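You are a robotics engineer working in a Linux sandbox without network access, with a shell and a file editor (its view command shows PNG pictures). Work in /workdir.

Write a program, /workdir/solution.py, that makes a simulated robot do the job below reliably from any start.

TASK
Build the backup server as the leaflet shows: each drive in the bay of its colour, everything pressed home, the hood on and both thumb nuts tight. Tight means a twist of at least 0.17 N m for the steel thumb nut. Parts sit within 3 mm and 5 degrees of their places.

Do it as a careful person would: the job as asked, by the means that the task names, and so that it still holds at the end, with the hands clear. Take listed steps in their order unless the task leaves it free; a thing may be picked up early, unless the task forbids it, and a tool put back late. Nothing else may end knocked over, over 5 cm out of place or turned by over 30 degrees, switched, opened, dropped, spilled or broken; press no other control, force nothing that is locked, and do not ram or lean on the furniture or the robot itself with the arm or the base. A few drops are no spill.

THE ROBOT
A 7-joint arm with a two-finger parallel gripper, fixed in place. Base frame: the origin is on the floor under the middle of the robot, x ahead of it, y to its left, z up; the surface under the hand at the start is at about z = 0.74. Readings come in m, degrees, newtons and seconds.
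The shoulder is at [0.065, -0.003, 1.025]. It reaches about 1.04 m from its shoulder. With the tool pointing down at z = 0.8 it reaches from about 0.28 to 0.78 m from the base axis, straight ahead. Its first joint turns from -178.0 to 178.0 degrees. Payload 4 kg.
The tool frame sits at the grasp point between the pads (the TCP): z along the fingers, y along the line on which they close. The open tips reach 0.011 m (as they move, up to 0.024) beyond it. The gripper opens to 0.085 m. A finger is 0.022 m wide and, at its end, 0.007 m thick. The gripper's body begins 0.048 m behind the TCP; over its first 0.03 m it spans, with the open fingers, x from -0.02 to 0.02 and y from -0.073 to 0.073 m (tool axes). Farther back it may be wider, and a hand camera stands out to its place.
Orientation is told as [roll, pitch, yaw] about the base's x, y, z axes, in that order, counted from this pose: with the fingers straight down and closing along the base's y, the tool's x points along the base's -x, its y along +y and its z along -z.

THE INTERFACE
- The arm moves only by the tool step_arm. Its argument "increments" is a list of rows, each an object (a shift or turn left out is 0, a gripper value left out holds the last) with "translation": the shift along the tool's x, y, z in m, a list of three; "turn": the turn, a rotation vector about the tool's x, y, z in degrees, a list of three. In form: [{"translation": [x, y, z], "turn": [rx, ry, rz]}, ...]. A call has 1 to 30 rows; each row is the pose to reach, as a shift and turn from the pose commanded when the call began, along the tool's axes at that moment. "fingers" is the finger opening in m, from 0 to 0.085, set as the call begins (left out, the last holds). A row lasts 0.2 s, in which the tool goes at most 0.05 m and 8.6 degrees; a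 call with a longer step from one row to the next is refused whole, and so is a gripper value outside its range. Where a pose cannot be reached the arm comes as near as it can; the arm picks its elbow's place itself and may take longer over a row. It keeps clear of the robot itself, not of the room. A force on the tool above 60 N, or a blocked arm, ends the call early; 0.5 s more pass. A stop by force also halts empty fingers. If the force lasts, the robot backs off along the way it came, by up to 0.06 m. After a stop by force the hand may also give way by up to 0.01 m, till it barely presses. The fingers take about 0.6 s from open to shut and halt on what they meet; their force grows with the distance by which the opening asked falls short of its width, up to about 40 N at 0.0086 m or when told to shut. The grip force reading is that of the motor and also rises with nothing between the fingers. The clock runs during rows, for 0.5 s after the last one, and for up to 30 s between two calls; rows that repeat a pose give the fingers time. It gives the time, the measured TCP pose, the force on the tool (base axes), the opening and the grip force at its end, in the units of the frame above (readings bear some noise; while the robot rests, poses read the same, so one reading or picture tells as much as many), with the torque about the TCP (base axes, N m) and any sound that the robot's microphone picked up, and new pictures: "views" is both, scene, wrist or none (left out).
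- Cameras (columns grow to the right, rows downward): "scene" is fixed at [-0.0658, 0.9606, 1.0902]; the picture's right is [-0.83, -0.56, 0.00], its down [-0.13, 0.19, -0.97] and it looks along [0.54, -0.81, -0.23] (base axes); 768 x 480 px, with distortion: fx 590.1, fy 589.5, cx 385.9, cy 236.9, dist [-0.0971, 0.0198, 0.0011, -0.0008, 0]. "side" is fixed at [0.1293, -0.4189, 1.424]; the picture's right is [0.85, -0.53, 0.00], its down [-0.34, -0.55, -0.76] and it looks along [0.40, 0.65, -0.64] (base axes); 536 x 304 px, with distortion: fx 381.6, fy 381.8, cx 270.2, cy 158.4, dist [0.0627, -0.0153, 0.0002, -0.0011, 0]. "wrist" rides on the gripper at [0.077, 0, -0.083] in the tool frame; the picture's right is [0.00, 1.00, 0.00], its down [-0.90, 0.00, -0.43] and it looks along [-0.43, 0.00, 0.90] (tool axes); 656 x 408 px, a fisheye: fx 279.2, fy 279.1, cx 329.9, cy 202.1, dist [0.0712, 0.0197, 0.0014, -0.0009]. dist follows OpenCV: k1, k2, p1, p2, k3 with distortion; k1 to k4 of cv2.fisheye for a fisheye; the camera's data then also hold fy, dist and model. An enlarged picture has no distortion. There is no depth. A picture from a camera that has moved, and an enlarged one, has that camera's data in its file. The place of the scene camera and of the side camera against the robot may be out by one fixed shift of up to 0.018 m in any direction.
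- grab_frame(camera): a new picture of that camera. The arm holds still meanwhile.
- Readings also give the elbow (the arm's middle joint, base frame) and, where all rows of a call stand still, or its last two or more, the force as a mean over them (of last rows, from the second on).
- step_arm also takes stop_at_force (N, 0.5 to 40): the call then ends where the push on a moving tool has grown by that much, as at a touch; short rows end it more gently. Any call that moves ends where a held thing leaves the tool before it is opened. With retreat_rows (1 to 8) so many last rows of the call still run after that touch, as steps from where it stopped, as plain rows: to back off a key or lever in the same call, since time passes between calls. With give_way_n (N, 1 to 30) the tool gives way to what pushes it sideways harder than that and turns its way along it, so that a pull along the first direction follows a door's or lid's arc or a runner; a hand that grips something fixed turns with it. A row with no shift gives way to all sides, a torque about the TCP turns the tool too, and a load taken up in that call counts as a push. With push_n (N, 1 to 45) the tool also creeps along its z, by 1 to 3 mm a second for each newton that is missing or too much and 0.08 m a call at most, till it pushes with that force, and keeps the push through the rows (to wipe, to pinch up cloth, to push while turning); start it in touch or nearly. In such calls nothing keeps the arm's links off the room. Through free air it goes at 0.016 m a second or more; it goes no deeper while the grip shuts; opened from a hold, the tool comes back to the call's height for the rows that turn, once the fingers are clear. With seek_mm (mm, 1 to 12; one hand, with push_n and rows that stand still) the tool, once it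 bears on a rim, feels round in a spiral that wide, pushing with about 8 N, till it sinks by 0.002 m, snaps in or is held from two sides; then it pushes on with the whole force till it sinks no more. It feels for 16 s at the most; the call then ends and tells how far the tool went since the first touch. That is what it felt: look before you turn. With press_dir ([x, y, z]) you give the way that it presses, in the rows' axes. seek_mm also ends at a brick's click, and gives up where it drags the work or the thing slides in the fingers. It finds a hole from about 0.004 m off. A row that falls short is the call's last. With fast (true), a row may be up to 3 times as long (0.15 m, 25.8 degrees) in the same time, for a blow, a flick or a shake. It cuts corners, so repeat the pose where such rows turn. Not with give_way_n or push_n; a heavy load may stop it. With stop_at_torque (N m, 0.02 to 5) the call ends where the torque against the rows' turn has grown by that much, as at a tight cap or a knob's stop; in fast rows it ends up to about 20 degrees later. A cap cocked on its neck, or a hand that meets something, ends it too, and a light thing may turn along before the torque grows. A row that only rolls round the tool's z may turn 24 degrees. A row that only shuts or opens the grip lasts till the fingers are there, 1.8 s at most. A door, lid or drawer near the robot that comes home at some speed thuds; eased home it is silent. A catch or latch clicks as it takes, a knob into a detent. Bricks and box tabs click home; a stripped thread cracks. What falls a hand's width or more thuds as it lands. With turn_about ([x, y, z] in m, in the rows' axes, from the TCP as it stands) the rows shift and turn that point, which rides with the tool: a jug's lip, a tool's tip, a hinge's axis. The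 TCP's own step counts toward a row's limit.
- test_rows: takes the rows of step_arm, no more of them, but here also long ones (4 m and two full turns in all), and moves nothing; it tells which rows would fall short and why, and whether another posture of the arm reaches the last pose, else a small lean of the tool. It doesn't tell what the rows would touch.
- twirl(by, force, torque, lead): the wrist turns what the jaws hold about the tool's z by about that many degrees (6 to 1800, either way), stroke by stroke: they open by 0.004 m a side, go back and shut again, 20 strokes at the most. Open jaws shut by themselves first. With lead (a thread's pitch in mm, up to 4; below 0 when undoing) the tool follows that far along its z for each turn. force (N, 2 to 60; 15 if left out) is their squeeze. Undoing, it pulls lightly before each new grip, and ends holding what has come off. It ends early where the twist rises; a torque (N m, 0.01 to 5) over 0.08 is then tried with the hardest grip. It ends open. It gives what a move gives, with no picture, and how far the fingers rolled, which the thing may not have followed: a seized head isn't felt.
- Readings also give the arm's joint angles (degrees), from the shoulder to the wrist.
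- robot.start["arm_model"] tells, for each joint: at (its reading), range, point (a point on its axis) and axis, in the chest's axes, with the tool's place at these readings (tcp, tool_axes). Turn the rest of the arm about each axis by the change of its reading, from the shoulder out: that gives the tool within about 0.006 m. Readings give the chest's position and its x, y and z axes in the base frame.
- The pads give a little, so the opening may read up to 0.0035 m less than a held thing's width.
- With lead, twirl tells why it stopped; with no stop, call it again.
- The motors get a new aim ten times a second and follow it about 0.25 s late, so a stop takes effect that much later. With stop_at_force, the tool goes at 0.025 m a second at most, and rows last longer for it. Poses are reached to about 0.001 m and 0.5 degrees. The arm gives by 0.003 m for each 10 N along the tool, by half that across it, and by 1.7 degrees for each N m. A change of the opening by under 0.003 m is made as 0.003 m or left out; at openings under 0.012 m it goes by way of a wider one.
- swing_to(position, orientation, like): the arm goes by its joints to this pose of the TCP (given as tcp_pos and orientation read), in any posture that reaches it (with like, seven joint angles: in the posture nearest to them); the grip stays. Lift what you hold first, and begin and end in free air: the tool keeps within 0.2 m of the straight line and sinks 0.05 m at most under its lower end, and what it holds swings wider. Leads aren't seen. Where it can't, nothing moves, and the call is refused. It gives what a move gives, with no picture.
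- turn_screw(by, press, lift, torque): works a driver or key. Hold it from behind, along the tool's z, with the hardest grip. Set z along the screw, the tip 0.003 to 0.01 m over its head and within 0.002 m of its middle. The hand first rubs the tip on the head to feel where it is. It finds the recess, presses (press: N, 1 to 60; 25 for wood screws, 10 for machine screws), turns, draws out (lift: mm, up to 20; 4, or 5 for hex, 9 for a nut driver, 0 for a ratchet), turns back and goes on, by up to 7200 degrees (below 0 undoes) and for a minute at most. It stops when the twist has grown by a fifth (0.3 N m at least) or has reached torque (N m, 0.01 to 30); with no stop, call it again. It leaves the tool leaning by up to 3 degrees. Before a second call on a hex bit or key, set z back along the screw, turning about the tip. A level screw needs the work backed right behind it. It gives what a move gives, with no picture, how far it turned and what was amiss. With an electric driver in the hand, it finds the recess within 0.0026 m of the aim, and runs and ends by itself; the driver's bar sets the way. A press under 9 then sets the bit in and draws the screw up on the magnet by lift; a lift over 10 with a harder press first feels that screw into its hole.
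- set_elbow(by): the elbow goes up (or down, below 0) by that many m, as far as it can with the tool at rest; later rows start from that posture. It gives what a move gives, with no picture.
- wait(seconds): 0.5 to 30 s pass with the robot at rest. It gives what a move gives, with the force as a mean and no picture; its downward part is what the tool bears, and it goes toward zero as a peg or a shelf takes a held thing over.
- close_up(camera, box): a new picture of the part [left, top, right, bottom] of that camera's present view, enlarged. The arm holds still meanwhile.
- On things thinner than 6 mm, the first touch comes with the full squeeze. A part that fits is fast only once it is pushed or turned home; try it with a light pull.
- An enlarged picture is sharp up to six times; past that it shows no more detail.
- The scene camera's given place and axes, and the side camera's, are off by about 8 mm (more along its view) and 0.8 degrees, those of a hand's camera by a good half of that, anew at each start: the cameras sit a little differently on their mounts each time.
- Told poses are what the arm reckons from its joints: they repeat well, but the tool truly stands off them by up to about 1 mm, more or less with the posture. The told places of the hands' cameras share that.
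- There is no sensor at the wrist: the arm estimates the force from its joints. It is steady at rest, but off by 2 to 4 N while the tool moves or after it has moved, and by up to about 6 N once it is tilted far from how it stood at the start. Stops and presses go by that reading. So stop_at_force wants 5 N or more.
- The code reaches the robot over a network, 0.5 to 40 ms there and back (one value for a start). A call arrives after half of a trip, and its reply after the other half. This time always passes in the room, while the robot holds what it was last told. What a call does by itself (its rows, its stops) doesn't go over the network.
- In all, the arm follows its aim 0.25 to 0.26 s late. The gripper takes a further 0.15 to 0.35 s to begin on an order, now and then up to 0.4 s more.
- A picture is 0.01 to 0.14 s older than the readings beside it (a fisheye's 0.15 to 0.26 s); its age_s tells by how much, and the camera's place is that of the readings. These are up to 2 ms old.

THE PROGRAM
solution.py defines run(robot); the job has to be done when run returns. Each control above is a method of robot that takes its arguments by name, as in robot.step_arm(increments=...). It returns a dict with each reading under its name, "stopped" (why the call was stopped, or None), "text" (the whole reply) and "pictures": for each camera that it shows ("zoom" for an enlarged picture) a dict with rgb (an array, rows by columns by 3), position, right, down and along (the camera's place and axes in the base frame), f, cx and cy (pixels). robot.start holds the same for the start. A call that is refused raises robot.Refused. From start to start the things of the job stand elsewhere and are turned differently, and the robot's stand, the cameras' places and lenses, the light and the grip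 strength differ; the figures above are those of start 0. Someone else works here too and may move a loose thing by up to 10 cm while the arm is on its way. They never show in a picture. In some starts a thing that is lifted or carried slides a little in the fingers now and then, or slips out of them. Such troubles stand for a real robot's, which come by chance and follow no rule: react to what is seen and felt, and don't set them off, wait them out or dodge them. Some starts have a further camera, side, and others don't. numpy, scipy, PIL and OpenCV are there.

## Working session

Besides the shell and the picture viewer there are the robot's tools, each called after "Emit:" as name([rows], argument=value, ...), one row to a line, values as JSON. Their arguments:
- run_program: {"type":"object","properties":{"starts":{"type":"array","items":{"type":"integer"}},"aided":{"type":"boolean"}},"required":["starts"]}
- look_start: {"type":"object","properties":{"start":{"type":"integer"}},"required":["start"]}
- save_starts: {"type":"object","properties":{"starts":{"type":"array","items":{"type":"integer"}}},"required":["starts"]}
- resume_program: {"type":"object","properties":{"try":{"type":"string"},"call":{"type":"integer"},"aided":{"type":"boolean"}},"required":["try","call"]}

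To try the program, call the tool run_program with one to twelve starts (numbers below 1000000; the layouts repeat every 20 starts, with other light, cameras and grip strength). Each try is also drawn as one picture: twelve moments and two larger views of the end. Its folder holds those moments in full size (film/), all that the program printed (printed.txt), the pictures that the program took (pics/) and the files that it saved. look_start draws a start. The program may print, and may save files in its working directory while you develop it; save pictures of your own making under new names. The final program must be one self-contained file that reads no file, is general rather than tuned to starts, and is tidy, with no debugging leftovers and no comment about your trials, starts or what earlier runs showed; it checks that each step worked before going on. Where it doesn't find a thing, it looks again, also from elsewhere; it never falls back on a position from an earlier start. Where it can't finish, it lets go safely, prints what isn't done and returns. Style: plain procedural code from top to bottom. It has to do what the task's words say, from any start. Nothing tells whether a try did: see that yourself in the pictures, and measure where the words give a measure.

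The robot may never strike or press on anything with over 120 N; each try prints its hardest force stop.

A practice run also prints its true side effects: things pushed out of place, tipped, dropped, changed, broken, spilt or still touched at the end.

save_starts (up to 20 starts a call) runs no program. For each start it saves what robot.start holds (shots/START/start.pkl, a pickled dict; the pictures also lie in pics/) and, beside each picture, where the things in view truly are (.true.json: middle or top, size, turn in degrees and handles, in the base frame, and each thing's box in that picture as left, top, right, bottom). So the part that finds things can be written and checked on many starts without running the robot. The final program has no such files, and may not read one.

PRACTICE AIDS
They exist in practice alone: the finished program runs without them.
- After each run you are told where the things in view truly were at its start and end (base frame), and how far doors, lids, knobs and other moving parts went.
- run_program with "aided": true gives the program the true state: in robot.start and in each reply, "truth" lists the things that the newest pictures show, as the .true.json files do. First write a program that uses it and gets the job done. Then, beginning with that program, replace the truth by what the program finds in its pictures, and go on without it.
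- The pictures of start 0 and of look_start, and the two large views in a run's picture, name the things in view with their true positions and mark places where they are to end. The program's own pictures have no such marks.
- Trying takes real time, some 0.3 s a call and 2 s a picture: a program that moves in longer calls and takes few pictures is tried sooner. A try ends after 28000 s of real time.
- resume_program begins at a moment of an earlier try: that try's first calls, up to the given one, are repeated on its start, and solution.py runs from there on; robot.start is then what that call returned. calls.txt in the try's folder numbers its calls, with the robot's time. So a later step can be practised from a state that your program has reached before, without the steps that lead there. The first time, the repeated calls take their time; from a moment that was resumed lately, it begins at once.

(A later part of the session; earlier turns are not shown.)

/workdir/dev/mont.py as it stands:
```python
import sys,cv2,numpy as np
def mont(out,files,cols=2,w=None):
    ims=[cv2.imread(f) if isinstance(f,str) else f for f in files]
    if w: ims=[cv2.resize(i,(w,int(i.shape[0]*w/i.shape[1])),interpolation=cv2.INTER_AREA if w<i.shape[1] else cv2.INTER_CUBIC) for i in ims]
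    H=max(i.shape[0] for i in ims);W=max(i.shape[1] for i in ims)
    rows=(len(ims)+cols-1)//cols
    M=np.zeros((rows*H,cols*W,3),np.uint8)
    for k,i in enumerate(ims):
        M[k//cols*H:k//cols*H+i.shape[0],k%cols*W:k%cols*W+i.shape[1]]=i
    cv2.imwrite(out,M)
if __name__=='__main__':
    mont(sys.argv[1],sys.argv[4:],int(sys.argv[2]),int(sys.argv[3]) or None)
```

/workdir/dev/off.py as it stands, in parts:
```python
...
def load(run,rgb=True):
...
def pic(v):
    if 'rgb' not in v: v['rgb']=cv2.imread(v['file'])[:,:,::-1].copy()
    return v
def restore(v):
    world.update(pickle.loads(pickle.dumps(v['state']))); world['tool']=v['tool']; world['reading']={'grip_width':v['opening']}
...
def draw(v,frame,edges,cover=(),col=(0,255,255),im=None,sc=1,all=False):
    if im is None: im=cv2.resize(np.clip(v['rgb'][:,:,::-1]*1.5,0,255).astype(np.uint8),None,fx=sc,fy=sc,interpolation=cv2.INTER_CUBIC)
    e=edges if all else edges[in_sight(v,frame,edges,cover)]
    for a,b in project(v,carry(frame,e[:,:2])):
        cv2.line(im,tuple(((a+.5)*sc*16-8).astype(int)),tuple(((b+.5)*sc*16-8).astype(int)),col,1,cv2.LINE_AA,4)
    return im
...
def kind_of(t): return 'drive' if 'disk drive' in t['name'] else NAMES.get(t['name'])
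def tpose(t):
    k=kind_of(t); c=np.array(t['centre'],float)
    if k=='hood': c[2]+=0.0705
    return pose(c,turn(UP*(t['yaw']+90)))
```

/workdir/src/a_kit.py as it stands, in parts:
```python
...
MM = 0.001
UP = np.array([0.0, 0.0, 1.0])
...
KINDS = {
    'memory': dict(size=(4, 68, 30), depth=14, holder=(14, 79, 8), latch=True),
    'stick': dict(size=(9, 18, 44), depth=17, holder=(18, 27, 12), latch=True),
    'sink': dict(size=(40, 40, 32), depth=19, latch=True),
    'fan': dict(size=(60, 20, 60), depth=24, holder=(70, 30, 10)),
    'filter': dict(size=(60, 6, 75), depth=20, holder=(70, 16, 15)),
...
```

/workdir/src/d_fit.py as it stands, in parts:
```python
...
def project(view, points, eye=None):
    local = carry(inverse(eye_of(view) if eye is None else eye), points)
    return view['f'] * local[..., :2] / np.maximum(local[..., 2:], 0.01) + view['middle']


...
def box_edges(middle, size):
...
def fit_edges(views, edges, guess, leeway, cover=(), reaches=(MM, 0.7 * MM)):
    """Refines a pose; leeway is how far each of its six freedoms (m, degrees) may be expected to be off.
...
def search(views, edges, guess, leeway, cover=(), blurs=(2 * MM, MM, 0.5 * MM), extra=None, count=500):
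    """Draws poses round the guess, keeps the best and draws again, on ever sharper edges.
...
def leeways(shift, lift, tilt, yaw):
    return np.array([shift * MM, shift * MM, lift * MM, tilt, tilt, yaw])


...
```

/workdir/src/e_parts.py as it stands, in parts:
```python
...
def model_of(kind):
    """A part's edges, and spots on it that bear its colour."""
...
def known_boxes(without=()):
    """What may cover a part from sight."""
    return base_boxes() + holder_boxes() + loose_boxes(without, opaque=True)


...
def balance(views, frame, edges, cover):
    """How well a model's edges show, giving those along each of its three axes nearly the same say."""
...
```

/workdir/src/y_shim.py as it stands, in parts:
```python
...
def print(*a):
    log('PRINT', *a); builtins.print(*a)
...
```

```bash
cd /workdir/dev && cat > v5.py <<'EOF'
from off import *
P={}
for run in sys.argv[1:]:
    V=load(run,rgb=False); seen=set()
    for k,v in enumerate(V[:-1]):
        st=v['state']
        if v['tag'][:2]==['look','look_round'] and V[k+1]['tag'][:3]==v['tag'][:3] and V[k+1]['call']<=v['call']+3 and V[k-1]['tag'][:3]!=v['tag'][:3]:
            name=[n for n,p in st['parts'].items() if not p['home']][0]; kind=st['parts'][name]['kind']
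            key=(kind,v['tag'][2])
            if key in seen or kind in('hood','nut'): continue
            ts=[t for t in v['truth'] if kind_of(t)==kind and t['tilt']<3]
            if not ts: continue
            t=min(ts,key=lambda t:np.linalg.norm(t['centre']-v['args'][0]))
            if np.linalg.norm(t['centre']-v['args'][0])>.01: continue
            seen.add(key); P.setdefault(kind,[]).append(([v,V[k+1]],tpose(t),name))
for kind,pairs in P.items():
    size=np.array(KINDS[kind]['size'],float)
    print(kind,len(pairs))
    for d in (0,.4,.8,1.2,1.6):
        edges=box_edges(np.zeros(3),size-d)
        if kind=='stick': edges=box_edges(UP*6,size-UP*12-d)+box_edges(UP*-16,np.array([4.5,12,12]))
        if kind=='sink':
            if d: continue
            edges=model_of(kind)[0]
        edges=np.array(edges); out=[]
        for views,T,name in pairs:
            [pic(v) for v in views]; restore(views[0]); cover=known_boxes([name])
            near,_=search(views,edges,T,leeways(.7,.7,.3,.7),cover,(MM,.5*MM),count=60)
            fr,share=fit_edges(views,edges,near,leeways(1,1,.5,1),cover)
            out.append([share,1.5*balance(views,fr,edges,cover),*((fr-T)[:3,3]*1e3)])
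        out=np.array(out); print('  ',d,np.round(out.mean(0),2),np.round(out.std(0),2),'min %.2f'%out[:,:2].mean(1).min())
    for views,_,_ in pairs:
        for v in views:
            for kk in list(v):
                if kk not in ('tag','state','truth','call','args'): v.pop(kk)
EOF
python v5.py ../runs/019_start{0,1,2,3,4,5}
```

```text
memory 12
   0 [ 0.83  0.78 -0.07 -0.42 -0.48] [0.11 0.07 0.63 0.35 0.53] min 0.66
   0.4 [ 0.95  0.87  0.01 -0.55 -0.32] [0.03 0.04 0.66 0.24 0.32] min 0.87
   0.8 [ 0.96  0.89 -0.04 -0.43 -0.21] [0.05 0.04 0.59 0.23 0.3 ] min 0.86
   1.2 [ 0.94  0.85 -0.21 -0.42  0.35] [0.05 0.04 0.51 0.22 0.27] min 0.81
   1.6 [ 0.86  0.76 -0.3  -0.35  0.62] [0.05 0.05 0.54 0.26 0.41] min 0.67
stick 12
   0 [ 0.56  0.59 -0.04 -0.18 -0.64] [0.08 0.07 0.53 0.34 0.45] min 0.50
   0.4 [ 0.63  0.63 -0.13 -0.22 -0.62] [0.08 0.07 0.5  0.29 0.31] min 0.53
   0.8 [ 0.65  0.63  0.1  -0.25 -0.55] [0.06 0.07 0.47 0.33 0.37] min 0.53
   1.2 [ 0.55  0.58  0.16 -0.23 -0.59] [0.04 0.07 0.47 0.24 0.6 ] min 0.42
   1.6 [ 0.5   0.5   0.14  0.02 -0.76] [0.07 0.06 0.46 0.31 0.55] min 0.42
sink 12
   0 [ 0.91  0.69  0.23 -0.43 -0.01] [0.06 0.09 0.43 0.25 0.55] min 0.66
fan 10
   0 [ 0.86  0.83 -0.1  -0.3  -0.49] [0.07 0.08 0.55 0.3  0.53] min 0.70
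   0.4 [ 0.93  0.87 -0.14 -0.26 -0.52] [0.04 0.09 0.57 0.27 0.65] min 0.82
   0.8 [ 0.87  0.85 -0.24 -0.18 -0.38] [0.05 0.09 0.61 0.29 0.75] min 0.79
   1.2 [ 0.77  0.76 -0.3  -0.03 -0.08] [0.06 0.09 0.61 0.37 0.77] min 0.68
   1.6 [ 0.66  0.66 -0.23  0.    0.47] [0.06 0.07 0.68 0.33 0.91] min 0.59
filter 12
   0 [ 0.92  0.91 -0.14 -0.47 -0.64] [0.05 0.06 0.51 0.32 0.55] min 0.82
   0.4 [ 0.83  0.9  -0.06 -0.49 -0.06] [0.14 0.04 0.54 0.29 0.36] min 0.69
   0.8 [ 0.63  0.78  0.03 -0.26  0.37] [0.05 0.04 0.56 0.4  0.36] min 0.66
   1.2 [ 0.55  0.65  0.05 -0.12  0.73] [0.06 0.04 0.57 0.43 0.65] min 0.53
   1.6 [ 0.49  0.52  0.26 -0.04  0.62] [0.07 0.05 0.66 0.39 0.84] min 0.43
drive 12
   0 [ 0.88  0.85 -0.19 -0.43 -0.88] [0.08 0.08 0.45 0.27 0.26] min 0.76
   0.4 [ 0.91  0.87 -0.07 -0.44 -0.48] [0.07 0.09 0.53 0.28 0.31] min 0.79
   0.8 [ 0.7   0.79 -0.03 -0.25 -0.06] [0.04 0.09 0.66 0.29 0.34] min 0.63
   1.2 [ 0.61  0.69  0.14 -0.29  0.23] [0.06 0.09 0.47 0.38 0.26] min 0.51
   1.6 [ 0.54  0.61  0.05 -0.31  0.76] [0.07 0.08 0.46 0.5  0.36] min 0.40
```

```bash
cd /workdir && sed -n '/PICK_UP near nut ok/,$p' runs/019_start0/log.txt | grep -v -E "PIC |fingers=0.085|FOLLOW_B|CLOSEST" | cut -c1-260 | sed -e 's/J \[[^]]*\]//' -e 's/increme=//' | head -30; echo; sed -n '/INSTALL fan/,/DONE fan/p' runs/019_start1/log.txt | grep -v -E "PIC |fingers=0.085|FOLLOW_B" | cut -c1-200 | sed -e 's/J \[[^]]*\]//' -e 's/increme=//' | sed -n '/MEASURE/,$p'
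```

```text
[445 971s] PICK_UP near nut ok 
[446 973s]    step_ 11 t891 [445.9 338.8 962.4] [0.0, -14.8, -45.2] F [-0.9, -0.8, -0.5] w23.9   
[447 974s] IN_HAND near nut ERR [ 0.  -0.4  0.4] dyaw -32.2 tilt 0/0
[448 976s]    step_ 3 stop_at=12.0 t892 [446.3 338.6 940.4] [-0.2, -15.3, -45.2] F [-0.8, 0.0, 2.0] w23.9   
[449 976s] IN_HAND near nut ERR [0.5 0.2 0.5] dyaw -32.3 tilt 0/0
[449 977s] MEASURE_IN_HAND near nut was: ERR [0.5 0.2 0.5] dyaw -32.3 tilt 0/0 now: ERR [0.3 0.8 0.5] dyaw -32.3 tilt 1/0 
[451 979s]    step_ 2 stop_at=12.0 t894 [445.6 339.8 934.6] [0.0, -14.8, -45.2] F [0.1, -1.3, 2.1] w23.9   
[452 981s]    step_ 5 stop_at=7.0 t895 [446.5 338.8 928.8] [0.3, -14.9, -45.3] F [-1.0, -0.2, 2.7] w23.9  stopped in row 5: the force on the tool changed by as much as was aske 
[453 995s]    step_ 10 push_n=8.0 seek_mm=4.0 t905 [444.6 340.4 924.5] [0.5, -15.4, -45.5] F [-0.2, -2.0, 2.1] w23.9  stopped in row 10: it sank and bears again, or is held from two sides; ['the tool went since the first 
[454 997s]    step_ 6 push_n=2.0 give_wa=2.0 t906 [444.6 340.3 924.5] [0.5, -15.4, -45.5] F [-0.1, -2.2, 1.6] w23.9   
[455 998s]    step_ 2 fingers=0.0294 t908 [444.6 340.3 924.5] [0.5, -15.4, -45.5] F [-0.6, -2.5, 1.6] w29.5   
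[456 1000s]    step_ 4 stop_at=12.0 t910 [444.2 340.4 965.1] [0.5, -15.4, -45.5] F [0.3, -0.7, -1.7] w29.5   
[456 1000s] INSERT near nut latched False [-1.   1.4  4.2] 
[460 1005s] IN_SEAT near nut 3.5 ERR [ 0.4 -1.5 -4.7] dyaw -3.0 tilt 0/0 
[461 1006s]    step_ 2 fingers=0.036 t917 [ 515.6  280.9 1034. ] [-20.0, 18.0, -79.3] F [-1.5, -0.7, 0.7] w35.7   
[462 1009s]    step_ 18 t921 [449.1 335.1 944.9] [-0.2, -0.2, -139.1] F [-0.8, -0.9, 0.5] w35.7   
[463 1010s]    step_ 3 stop_at=9.0 t923 [449.4 333.9 924.6] [-0.2, 0.0, -139.5] F [-0.8, 0.2, 0.8] w35.7   
[464 1087s]    twirl by=1800.0 force=15.0 torque=0.25 lead=1.0 t985 [448.4 336.2 922.6] [0.2, -0.4, 20.0] F [-0.6, 1.0, 0.1] w35.7   ['fingers rolled: 920.0', 'strokes: 6']
[465 1171s]    twirl by=1800.0 force=15.0 torque=0.25 lead=1.0 t1055 [448.7 336.3 920.4] [-0.3, -0.7, 19.2] F [-0.3, -1.5, 1.0] w35.3   ['fingers rolled: 900.0', 'strokes: 6']
[466 1232s]    twirl by=1800.0 force=15.0 torque=0.25 lead=1.0 t1103 [449.  336.1 920.6] [-0.3, 1.0, -170.1] F [0.2, -1.1, -0.6] w34.4  the twist at the wrist rose to the torque asked for ['fingers rolled: 361.0', 'strokes: 5']
[467 1233s]    step_ 2 fingers=0.036 t1105 [449.  336.1 920.6] [-0.3, 1.0, -170.1] F [0.2, -1.1, -0.6] w37.2   
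[468 1234s]    step_ 4 stop_at=12.0 t1107 [448.9 336.  961.2] [-0.3, 1.0, -170.1] F [-0.9, -1.3, -1.9] w37.2   
[468 1234s] TIGHTEN near nut True 
[472 1239s] IN_SEAT near nut -0.4 ERR [ 0.5 -1.3  1.3] dyaw 13.1 tilt 0/0 
[472 1239s] === DONE near nut
[472 1239s] === INSTALL far nut
[476 1245s] RECOGNISE far nut 1.00 [461.8 -33.  755.8] y-44.7 t[0. 0.] ERR [-0.2 -0.   0.8] dyaw 0.3 tilt 0/0 
[476 1248s] PLAN far nut ('cost 0.1', '[461.8 -33.  777.5] y150.3 t[0. 0.]', 'w 23 open 37', 'twist 0', 'None') 2s
[477 1250s]    step_ 2 fingers=0.0374 t1125 [491.3  22.8 971. ] [15.4, -9.2, 128.7] F [-1.3, 0.4, 1.0] w37.5   
[478 1251s]    step_ 8 t1127 [461.7 -33.1 958.9] [0.3, -0.2, 150.1] F [-0.2, 0.3, -0.1] w37.5   

[166 456s] MEASURE_IN_HAND fan was: ERR [-0.5 -0.1  0.5] dyaw 0.1 tilt 0/0 now: ERR [-0.  -0.7 -0.7] dyaw -0.0 tilt 0/0 
[168 458s]    step_ 2 stop_at=12.0 t353 [625.   58.9 861.1] [0.0, 15.1, -179.9] F [-1.2, -1.2, -1.8] w19.9   
[169 459s]    step_ 7 stop_at=7.0 t354 [624.4  59.6 851.9] [0.0, 15.1, -179.9] F [-1.0, 0.2, -1.8] w19.9  stopped in row 4: the force on the tool changed by as much
[170 489s]    step_ 10 push_n=8.0 seek_mm=4.0 t371 [624.5  59.5 846.1] [-0.2, 14.5, 179.0] F [-3.7, 3.0, 4.7] w19.9   ['the tool went since the first touch: [0.000
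[171 493s]    step_ 10 push_n=20.0 give_wa=2.0 t374 [622.4  59.9 842. ] [0.3, 16.8, 179.2] F [-2.6, 1.3, 14.8] w19.9   
[172 496s]    step_ 6 push_n=2.0 give_wa=2.0 t375 [622.4  59.9 842. ] [0.4, 16.7, 179.2] F [1.8, 0.4, 2.5] w19.9   
[173 498s]    step_ 2 fingers=0.026 t377 [619.8  59.6 838.7] [0.4, 15.9, 179.2] F [-1.1, 0.1, -0.7] w25.5   
[174 499s]    step_ 4 stop_at=12.0 t379 [619.3  59.5 879.3] [0.4, 16.0, 179.2] F [-1.7, 0.5, -1.3] w25.5   
[174 499s] INSERT fan latched False [-1.6  0.5  4.7] 
[175 500s]    step_ 13 fingers=0.026 t382 [515.5  88.4 980.6] [-11.5, 30.1, 144.5] F [-2.7, 0.8, 0.1] w25.5   
[178 504s] CLOSEST_FIT  . fan n1 0.82 ERR [ 0.2 -0.7 -0.6] dyaw -0.6 tilt 1/1 
[178 504s] IN_SEAT fan 4.3 ERR [ 0.6 -0.6 -5. ] dyaw 1.0 tilt 0/1 
[179 506s]    step_ 2 fingers=0.0 t387 [635.9  88.7 966.5] [10.3, -3.4, 148.6] F [-2.1, -2.3, 0.2] w0.0   
[180 507s]    step_ 9 t390 [628.   59.2 954.3] [0.3, 0.1, 179.9] F [-1.3, -0.3, 2.8] w0.0   
[181 510s]    step_ 3 stop_at=12.0 t393 [627.6  59.4 878. ] [0.0, -0.4, -179.6] F [-0.6, -0.2, -0.6] w0.0   
[182 512s]    step_ 6 stop_at=8.0 t395 [627.9  59.9 866.9] [0.0, 0.1, -180.0] F [-1.7, -0.7, 2.2] w0.0  stopped in row 6: the force on the tool changed by as much 
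[183 517s]    step_ 10 push_n=45.0 t398 [629.2  59.6 861.9] [-0.1, 0.5, -179.9] F [-14.2, -0.9, 44.6] w0.0   
[184 521s]    step_ 6 push_n=2.0 t399 [627.9  59.4 862.3] [0.0, 0.1, -180.0] F [-1.5, -0.5, 0.0] w0.0   
[185 522s]    step_ 4 t401 [627.7  59.5 892.4] [0.0, 0.1, -180.0] F [-2.0, -0.8, 1.2] w0.0   
[185 522s] PRESS_ON_TOP fan 
[186 525s]    step_ 14 fingers=0.0 t404 [514.5  87.2 980.4] [-11.1, 30.4, 146.0] F [-1.8, 0.5, 0.1] w0.0   
[189 529s] CLOSEST_FIT  . fan n1 0.86 ERR [ 0.9 -0.8  0.1] dyaw -0.0 tilt 1/0 
[189 529s] IN_SEAT fan 0.0 ERR [ 0.  -0.7 -0. ] dyaw 1.0 tilt 0/0 
[189 529s] === DONE fan
```

```bash
cd /workdir && grep -h "IN_HAND hood" runs/019_start1/log.txt | head -3; grep -h "IN_HAND orange" runs/019_start1/log.txt | head -3;  grep -h "IN_HAND yellow" runs/019_start3/log.txt | head -3; for s in 0 3 5; do echo "## $s"; grep -B5 -A9 "LOSE" runs/019_start$s/log.txt | grep -v -E "PIC |fingers=0.085|FOLLOW_B|CLOSEST" | cut -c1-190 | sed -e 's/J \[[^]]*\]//' -e 's/increme=//' | head -11; done; echo; grep -B6 "PICK_UP fan FAILED" runs/019_start5/log.txt | cut -c1-250
```

```text
[378 927s] IN_HAND hood ERR [-0.1 -0.5 -0. ] dyaw 0.2 tilt 0/0
[381 934s] IN_HAND hood ERR [ 0.1 -0.6  3. ] dyaw -0.2 tilt 1/0
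[383 936s] IN_HAND hood ERR [ 0.1 -0.3  2.9] dyaw 0.3 tilt 0/1
[319 787s] IN_HAND orange drive ERR [-0.1  0.4 -0. ] dyaw -0.3 tilt 0/0
[323 797s] IN_HAND orange drive ERR [-1.4  0.1 20. ] dyaw 0.2 tilt 0/0
[325 799s] IN_HAND orange drive ERR [-1.3 -0.3 19.7] dyaw 0.1 tilt 0/0
[305 764s] IN_HAND yellow drive ERR [-0.5  0.1  1. ] dyaw -0.3 tilt 0/0
[309 774s] IN_HAND yellow drive ERR [-1.4 -0.3  4.8] dyaw -0.3 tilt 0/0
[311 776s] IN_HAND yellow drive ERR [-1.2 -0.1  5.3] dyaw -0.3 tilt 0/0
## 0
[30 106s] === INSTALL far memory
[34 128s] RECOGNISE far memory 0.99 [384.7 449.5 763.3] y-179.9 t[0. 0.] ERR [-0.3 -0.5  0.3] dyaw 0.1 tilt 0/0 
[34 128s] PLAN far memory ('cost 0.1', '[384.7 449.5 788.7] y-89.9 t[0. 0.]', 'w 4 open 13', 'twist 0', 'None') 0s
[35 130s]    step_ 2 fingers=0.013 t88 [430.2 400.  962.1] [-17.6, 4.2, -119.0] F [-3.1, -0.3, 1.3] w13.3   
[36 132s]    step_ 9 t90 [384.6 449.9 954.7] [0.0, 0.0, -89.9] F [-1.0, 0.3, 0.5] w13.3   
[37 136s]    step_ 5 stop_at=12.0 t96 [384.4 449.6 824.6] [0.0, 0.1, -90.0] F [-0.8, 1.1, 2.6] w13.3   
[38 137s] STILL_THERE far memory True ERR [-0.3 -0.5  0.3] dyaw 0.1 tilt 0/0 
[39 138s]    step_ 2 t97 [385.7 449.2 812.5] [0.0, 0.1, -90.0] F [-1.0, -0.7, 3.4] w13.3   
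[40 139s]    step_ 3 stop_at=9.0 t99 [384.5 449.3 789.1] [0.0, 0.1, -90.0] F [-1.4, -0.7, 3.5] w13.3   
[41 141s]    step_ 2 fingers=0.0 t100 [384.6 449.3 789.2] [0.0, 0.1, -90.0] F [-1.2, -0.6, 3.6] w4.0   
[42 141s] IN_HAND far memory ERR [-0.4 -0.5  0.3] dyaw 0.0 tilt 0/1
## 3
[30 115s] === INSTALL far memory
[34 137s] RECOGNISE far memory 0.98 [434.1 449.3 764. ] y-179.9 t[0. 0.] ERR [-0.9 -0.7  1. ] dyaw 0.1 tilt 0/0 
[34 137s] PLAN far memory ('cost 0.5', '[434.1 444.5 788.7] y-89.9 t[15.  0.]', 'w 4 open 18', 'twist 0', 'None') 0s
[35 139s]    step_ 2 fingers=0.018 t87 [479.9 399.7 963. ] [-17.9, 4.3, -119.1] F [0.3, -0.1, -0.8] w18.2   
[36 140s]    step_ 9 t89 [434.  444.7 955.8] [0.2, 15.0, -89.8] F [1.4, -0.6, -0.4] w18.2   
[37 144s]    step_ 5 stop_at=12.0 t95 [433.7 444.1 827. ] [0.1, 14.9, -89.9] F [0.9, -1.0, -0.4] w18.2   
[38 145s] STILL_THERE far memory True ERR [-0.9 -0.7  1. ] dyaw 0.1 tilt 0/0 
[39 146s]    step_ 2 t96 [434.1 444.7 815.4] [0.1, 15.0, -89.9] F [0.4, -1.7, -0.1] w18.2   
[40 147s]    step_ 3 stop_at=9.0 t98 [434.4 443.9 788.8] [-0.3, 15.2, -90.0] F [0.8, -0.9, 0.3] w18.2   
--
[57 224s]    step_ 10 fingers=0.01 t141 [460.4 226.  984.1] [20.0, 12.7, -84.9] F [-1.2, -1.3, -0.5] w9.9   
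## 5
[30 112s] === INSTALL far memory
[34 133s] RECOGNISE far memory 0.96 [435.7 550.  763.2] y-180.0 t[0. 0.] ERR [0.7 0.  0.2] dyaw 0.0 tilt 0/0 
[34 133s] PLAN far memory ('cost 0.1', '[435.7 550.  788.6] y-90.0 t[0. 0.]', 'w 4 open 13', 'twist 0', 'None') 0s
[35 135s]    step_ 2 fingers=0.013 t85 [481.  499.4 962.3] [-17.6, 4.1, -119.0] F [-0.7, -0.4, 2.2] w12.8   
[36 137s]    step_ 9 t88 [435.8 550.6 953.9] [0.1, 0.2, -90.3] F [-0.7, -1.9, 2.7] w12.8   
[37 140s]    step_ 5 stop_at=12.0 t94 [435.7 550.2 825.1] [-0.1, -0.1, -90.0] F [-0.5, -0.1, 1.7] w12.8   
[38 141s] STILL_THERE far memory True ERR [0.7 0.  0.2] dyaw 0.0 tilt 0/0 
[39 142s]    step_ 2 t95 [436.  549.5 813.4] [-0.1, -0.1, -90.0] F [-1.5, -0.9, 2.5] w12.8   
[40 143s]    step_ 3 stop_at=9.0 t96 [436.2 550.  788.7] [-0.1, -0.1, -90.0] F [-2.1, -1.0, 2.4] w12.8   
--
[57 223s]    step_ 11 fingers=0.01 t139 [462.3 327.2 983.3] [20.2, 12.1, -84.7] F [-1.7, -0.4, 0.9] w10.0   

[169 468s]    PIC 55 ['look', 'look_round', 'inspect']
[169 469s] CLOSEST_FIT  . fan n6000 0.91 ERR [ 0.5 -0.1 -0.5] dyaw -0.2 tilt 0/0 
[169 469s] RECOGNISE fan 1.01 [505.5 167.9 778.2] y172.8 t[0. 0.] ERR [ 0.5 -0.1  0.2] dyaw -0.2 tilt 0/0 
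[169 469s] PLAN fan ('cost 0.1', '[505.5 167.9 808.5] y172.8 t[0. 0.]', 'w 20 open 34', 'twist 0', 'None') 0s
[170 471s]    step_ increme=2 fingers=0.034 t361 [608.4 104.6 966. ] [-18.0, 12.1, -64.8] F [-0.2, -1.0, 0.4] w33.5 J [6, 57, -6, 33, -1, 111, 106]  
[171 472s]    step_ increme=4 t363 [608.8 104.7 996.1] [-18.0, 12.1, -64.8] F [0.4, 0.0, 0.3] w33.5 J [6, 58, -6, 26, -1, 117, 106]  
[171 472s] PICK_UP fan FAILED 
```

```bash
cd /workdir/dev && cat > v6.py <<'EOF'
from off import *
ims=[]
for run in sys.argv[1:]:
    V=load(run,rgb=False)
    for k,v in enumerate(V):
        st=v['state']; left=[n for n,p in st['parts'].items() if not p['home']]
        if left and left[0]=='boot stick' and v['tag'][:2]==['look','look_round']:
            pic(v); restore(v)
            t=[t for t in v['truth'] if kind_of(t)=='stick'][0]; T=tpose(t)
            c=project(v,T[:3,3]).astype(int); sc=2
            im=np.clip(v['rgb'][:,:,::-1]*1.8,0,255).astype(np.uint8)
            x,y=np.clip(c-90,0,len(im)-180)
            ims.append(cv2.resize(im[y:y+180,x:x+180],None,fx=2,fy=2,interpolation=cv2.INTER_CUBIC))
            if len(ims)%4==3:
                im=draw(v,T,model_of('stick')[0],known_boxes(['boot stick']),sc=2); ims.append(im[2*y:2*y+360,2*x:2*x+360])
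mont('/workdir/v/a.png',ims[:8],4)
EOF
python v6.py ../runs/019_start{0,1}
```

```text
(no output)
```

View /workdir/v/a.png

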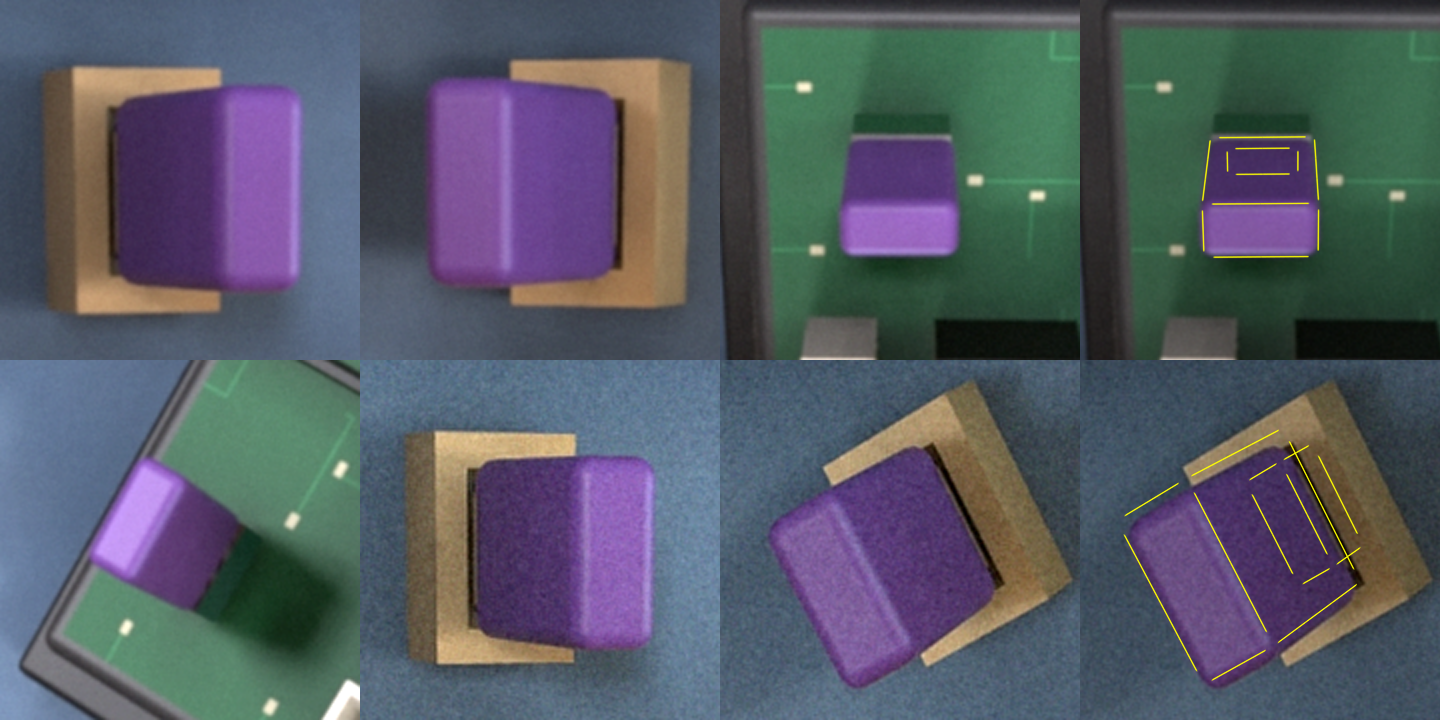

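```bash
cd /workdir && for s in 0 3 5; do echo "## $s"; grep -B4 -A12 "] LOSE" runs/019_start$s/log.txt | grep -E "step_.*(left|stop_at=20)|RECOGN|LOSE|IN_HAND" | cut -c1-230 | sed -e 's/J \[[^]]*\]//' -e 's/increme=//' | head -5; done; for s in 0 1 2 3 4 5; do grep -h -E "TAKE_STOCK" runs/019_start$s/log.txt | head -1 | grep -o "hood.*"; grep -h "RECOGNISE hood" runs/019_start$s/log.txt | head -1 | cut -c1-80; done; python - <<'EOF'
import pickle
s=pickle.load(open('/workdir/shots/0/start.pkl','rb'))
print(s['arm_model']['range'])
EOF
cat dev/p1.py
```

```text
## 0
[42 141s] IN_HAND far memory ERR [-0.4 -0.5  0.3] dyaw 0.0 tilt 0/1
[43 143s]    step_ 4 stop_at=20.0 t101 [384.6 450.  812.4] [0.0, 0.1, -90.0] F [-1.1, -0.7, -1.5] w0.0  stopped in row 3: the held thing left the tool; the commanded pose is  
[44 145s] LOSE far memory LOST 
[48 153s] CLOSEST_FIT  . far memory n6000 0.82 ERR [ 0.4 -0.8 -0.6] dyaw 0.0 tilt 0/0 
[48 153s] RECOGNISE far memory 0.92 [384.4 449.2 763.3] y-180.0 t[0. 0.] ERR [ 0.4 -0.8  0.3] dyaw 0.0 tilt 0/0 
## 3
[132 399s]    step_ 4 stop_at=20.0 t286 [425.  522.8 814.5] [0.0, 7.0, 169.3] F [0.3, -1.1, -0.1] w40.0   
[133 400s]    step_ 16 t288 [441.2 460.9 978.4] [-0.2, 7.2, 171.1] F [0.2, -0.7, 0.5] w0.0  stopped in row 7: the held thing left the tool; the commanded pose is  ['heard: thud']
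[134 401s] LOSE heat sink LOST 
[139 411s] CLOSEST_FIT  . heat sink n6000 0.58 ERR [ -2.4 -10.1   1.1] dyaw -0.4 tilt 1/0 
[139 411s] CLOSEST_FIT  . heat sink n1 0.72 ERR [-0.8 -1.   0.8] dyaw -0.4 tilt 2/0 
## 5
[133 410s]    step_ 4 stop_at=20.0 t293 [423.9 448.9 814.2] [0.0, -0.1, -14.8] F [0.0, 1.3, 0.5] w27.6  stopped in row 4: the held thing left the tool; the commanded pose is  
[136 413s] LOSE heat sink LOST 
[140 419s] CLOSEST_FIT  . heat sink n6000 0.72 ERR [ 0.3 -0.3 -0.4] dyaw -0.4 tilt 0/0 
[140 419s] CLOSEST_FIT  . heat sink n1 0.70 ERR [ 0.4 -0.2 -0.5] dyaw -0.3 tilt 1/0 
[140 419s] RECOGNISE heat sink 0.82 [422.3 449.7 764.2] y165.6 t[0. 0.] ERR [ 0.3 -0.3  0.2] dyaw -0.4 tilt 0/0 
hood:[529 512] near n:[393 275] far nu:[461 -33] stands 8 (28s)
[409 909s] RECOGNISE hood 0.84 [530.  511.3 895.8] y179.8 t[0. 0.] ERR [ 0.  -1.
hood:[630 412] near n:[441  34] far nu:[381 109] stands 7 (26s)
[371 918s] RECOGNISE hood 0.71 [630.6 412.5 895.5] y-179.9 t[0. 0.] ERR [ 0.6 -0
hood:[580 562] near n:[514  52] far nu:[346 369] stands 8 (26s)
[372 917s] RECOGNISE hood 0.72 [580.8 560.6 895.7] y179.7 t[0. 0.] ERR [ 0.8 -2.
hood:[615 545] near n:[445 201] far nu:[329 365] stands 8 (28s)
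[384 911s] RECOGNISE hood 0.80 [614.9 545.4 896.5] y-85.4 t[0. 0.] ERR [-0.1 -0.
hood:[580 562] near n:[507  60] far nu:[332 534] stands 7 (28s)
[369 878s] RECOGNISE hood 0.66 [580.9 562.7 895.3] y179.8 t[0. 0.] ERR [ 0.9 -0.
hood:[580 612] near n:[410 248] far nu:[332 277] stands 8 (28s)
[405 925s] RECOGNISE hood 0.70 [580.7 613.2 895.7] y-0.2 t[0. 0.] ERR [0.7 0.2 0
[[-175.0, 175.0], [-126.0, 126.0], [-175.0, 175.0], [2.0, 145.0], [-175.0, 175.0], [-117.0, 117.0], [-175.0, 175.0]]
# offline planner test on the layouts
exec(open('/workdir/dev/off.py').read())
def layout(s):
    load('runs/017_start23',False); world['mount']=pickle.load(open('runs/017_start23/views.pkl','rb'))['mount']; seen={}
    for f in sorted(glob.glob(f'shots/{s}/pics/*.true.json')):
        for t in json.load(open(f))['things']: seen[(t['name'],tuple(t.get('centre',[0])))]=t
    b=[t for t in seen.values() if t['name']=='red disk drive'][0]
    world['base']=pose((b['centre'][0]-.035,b['centre'][1]+.227,.748)); world['board']=world['base']@pose((-.05,0,0))
    for t in seen.values():
        k=kind_of(t)
        if not k: continue
        n=[n for n,p in world['parts'].items() if p['kind']==k and p['pose'] is None and (k!='drive' or p['colour'] in t['name'])][0]
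        f=tpose(t)
        if t['tilt']: f=pose(f[:3,3],turn([.17*t['tilt']*(t['tilt']>20),-t['tilt'],0]))
        remember(n,f)
    note_stand('fan',world['base']@pose((-.11,-.2,.03)))
if __name__=='__main__':
  for s in map(int,sys.argv[1:]):
    layout(s); out=[]; t0=time.time()
    for n,k,c in STEPS:
        p=world['parts'][n]
        for it in range(3):
            m=plan_move(n,p['pose'])
            if m is None: out.append(n+' NONE'); break
            grip,op,tw,place=m; tool=p['pose']@grip[1]; goal=(seat_of(n) if place is None else place)@pose(axes=tw); held=inverse(grip[1])
            world['reading']['grip_width']=world['opening']=op
            r0=route(pose((.45,.15,1.05),tool_axes(190)),within_reach(shifted(tool,UP*.04)))
            world['reading']['grip_width']=grip[2]
            r1=route(shifted(tool,UP*.03),within_reach(shifted(goal,UP*(.013+(entry_height(n) if place is None else .018)))@grip[1]),(n,held))
            l0,l1=angle(tool[:3,2],-UP),angle((goal@grip[1])[:3,2],-UP)
            if l0>1 or l1>1 or place is not None or not r0 or not r1 or grip[2]>min(size_of(k)[:2])+.001 or op-grip[2]<.013:
                out.append('%s l%.0f/%.0f w%.0f+%.0f%s%s%s'%(n[:6],l0,l1,grip[2]*1e3,(op-grip[2])*1e3,'' if place is None else ' VIA '+fmt(inverse(world['base'])@goal),'' if r0 else ' NOROUTE0','' if r1 else ' NOROUTE1'))
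            p['pose']=goal; p['handled']=True
            if place is None: p['home']=True; break
    print(s,round(time.time()-t0),' | '.join(out),flush=True)
```

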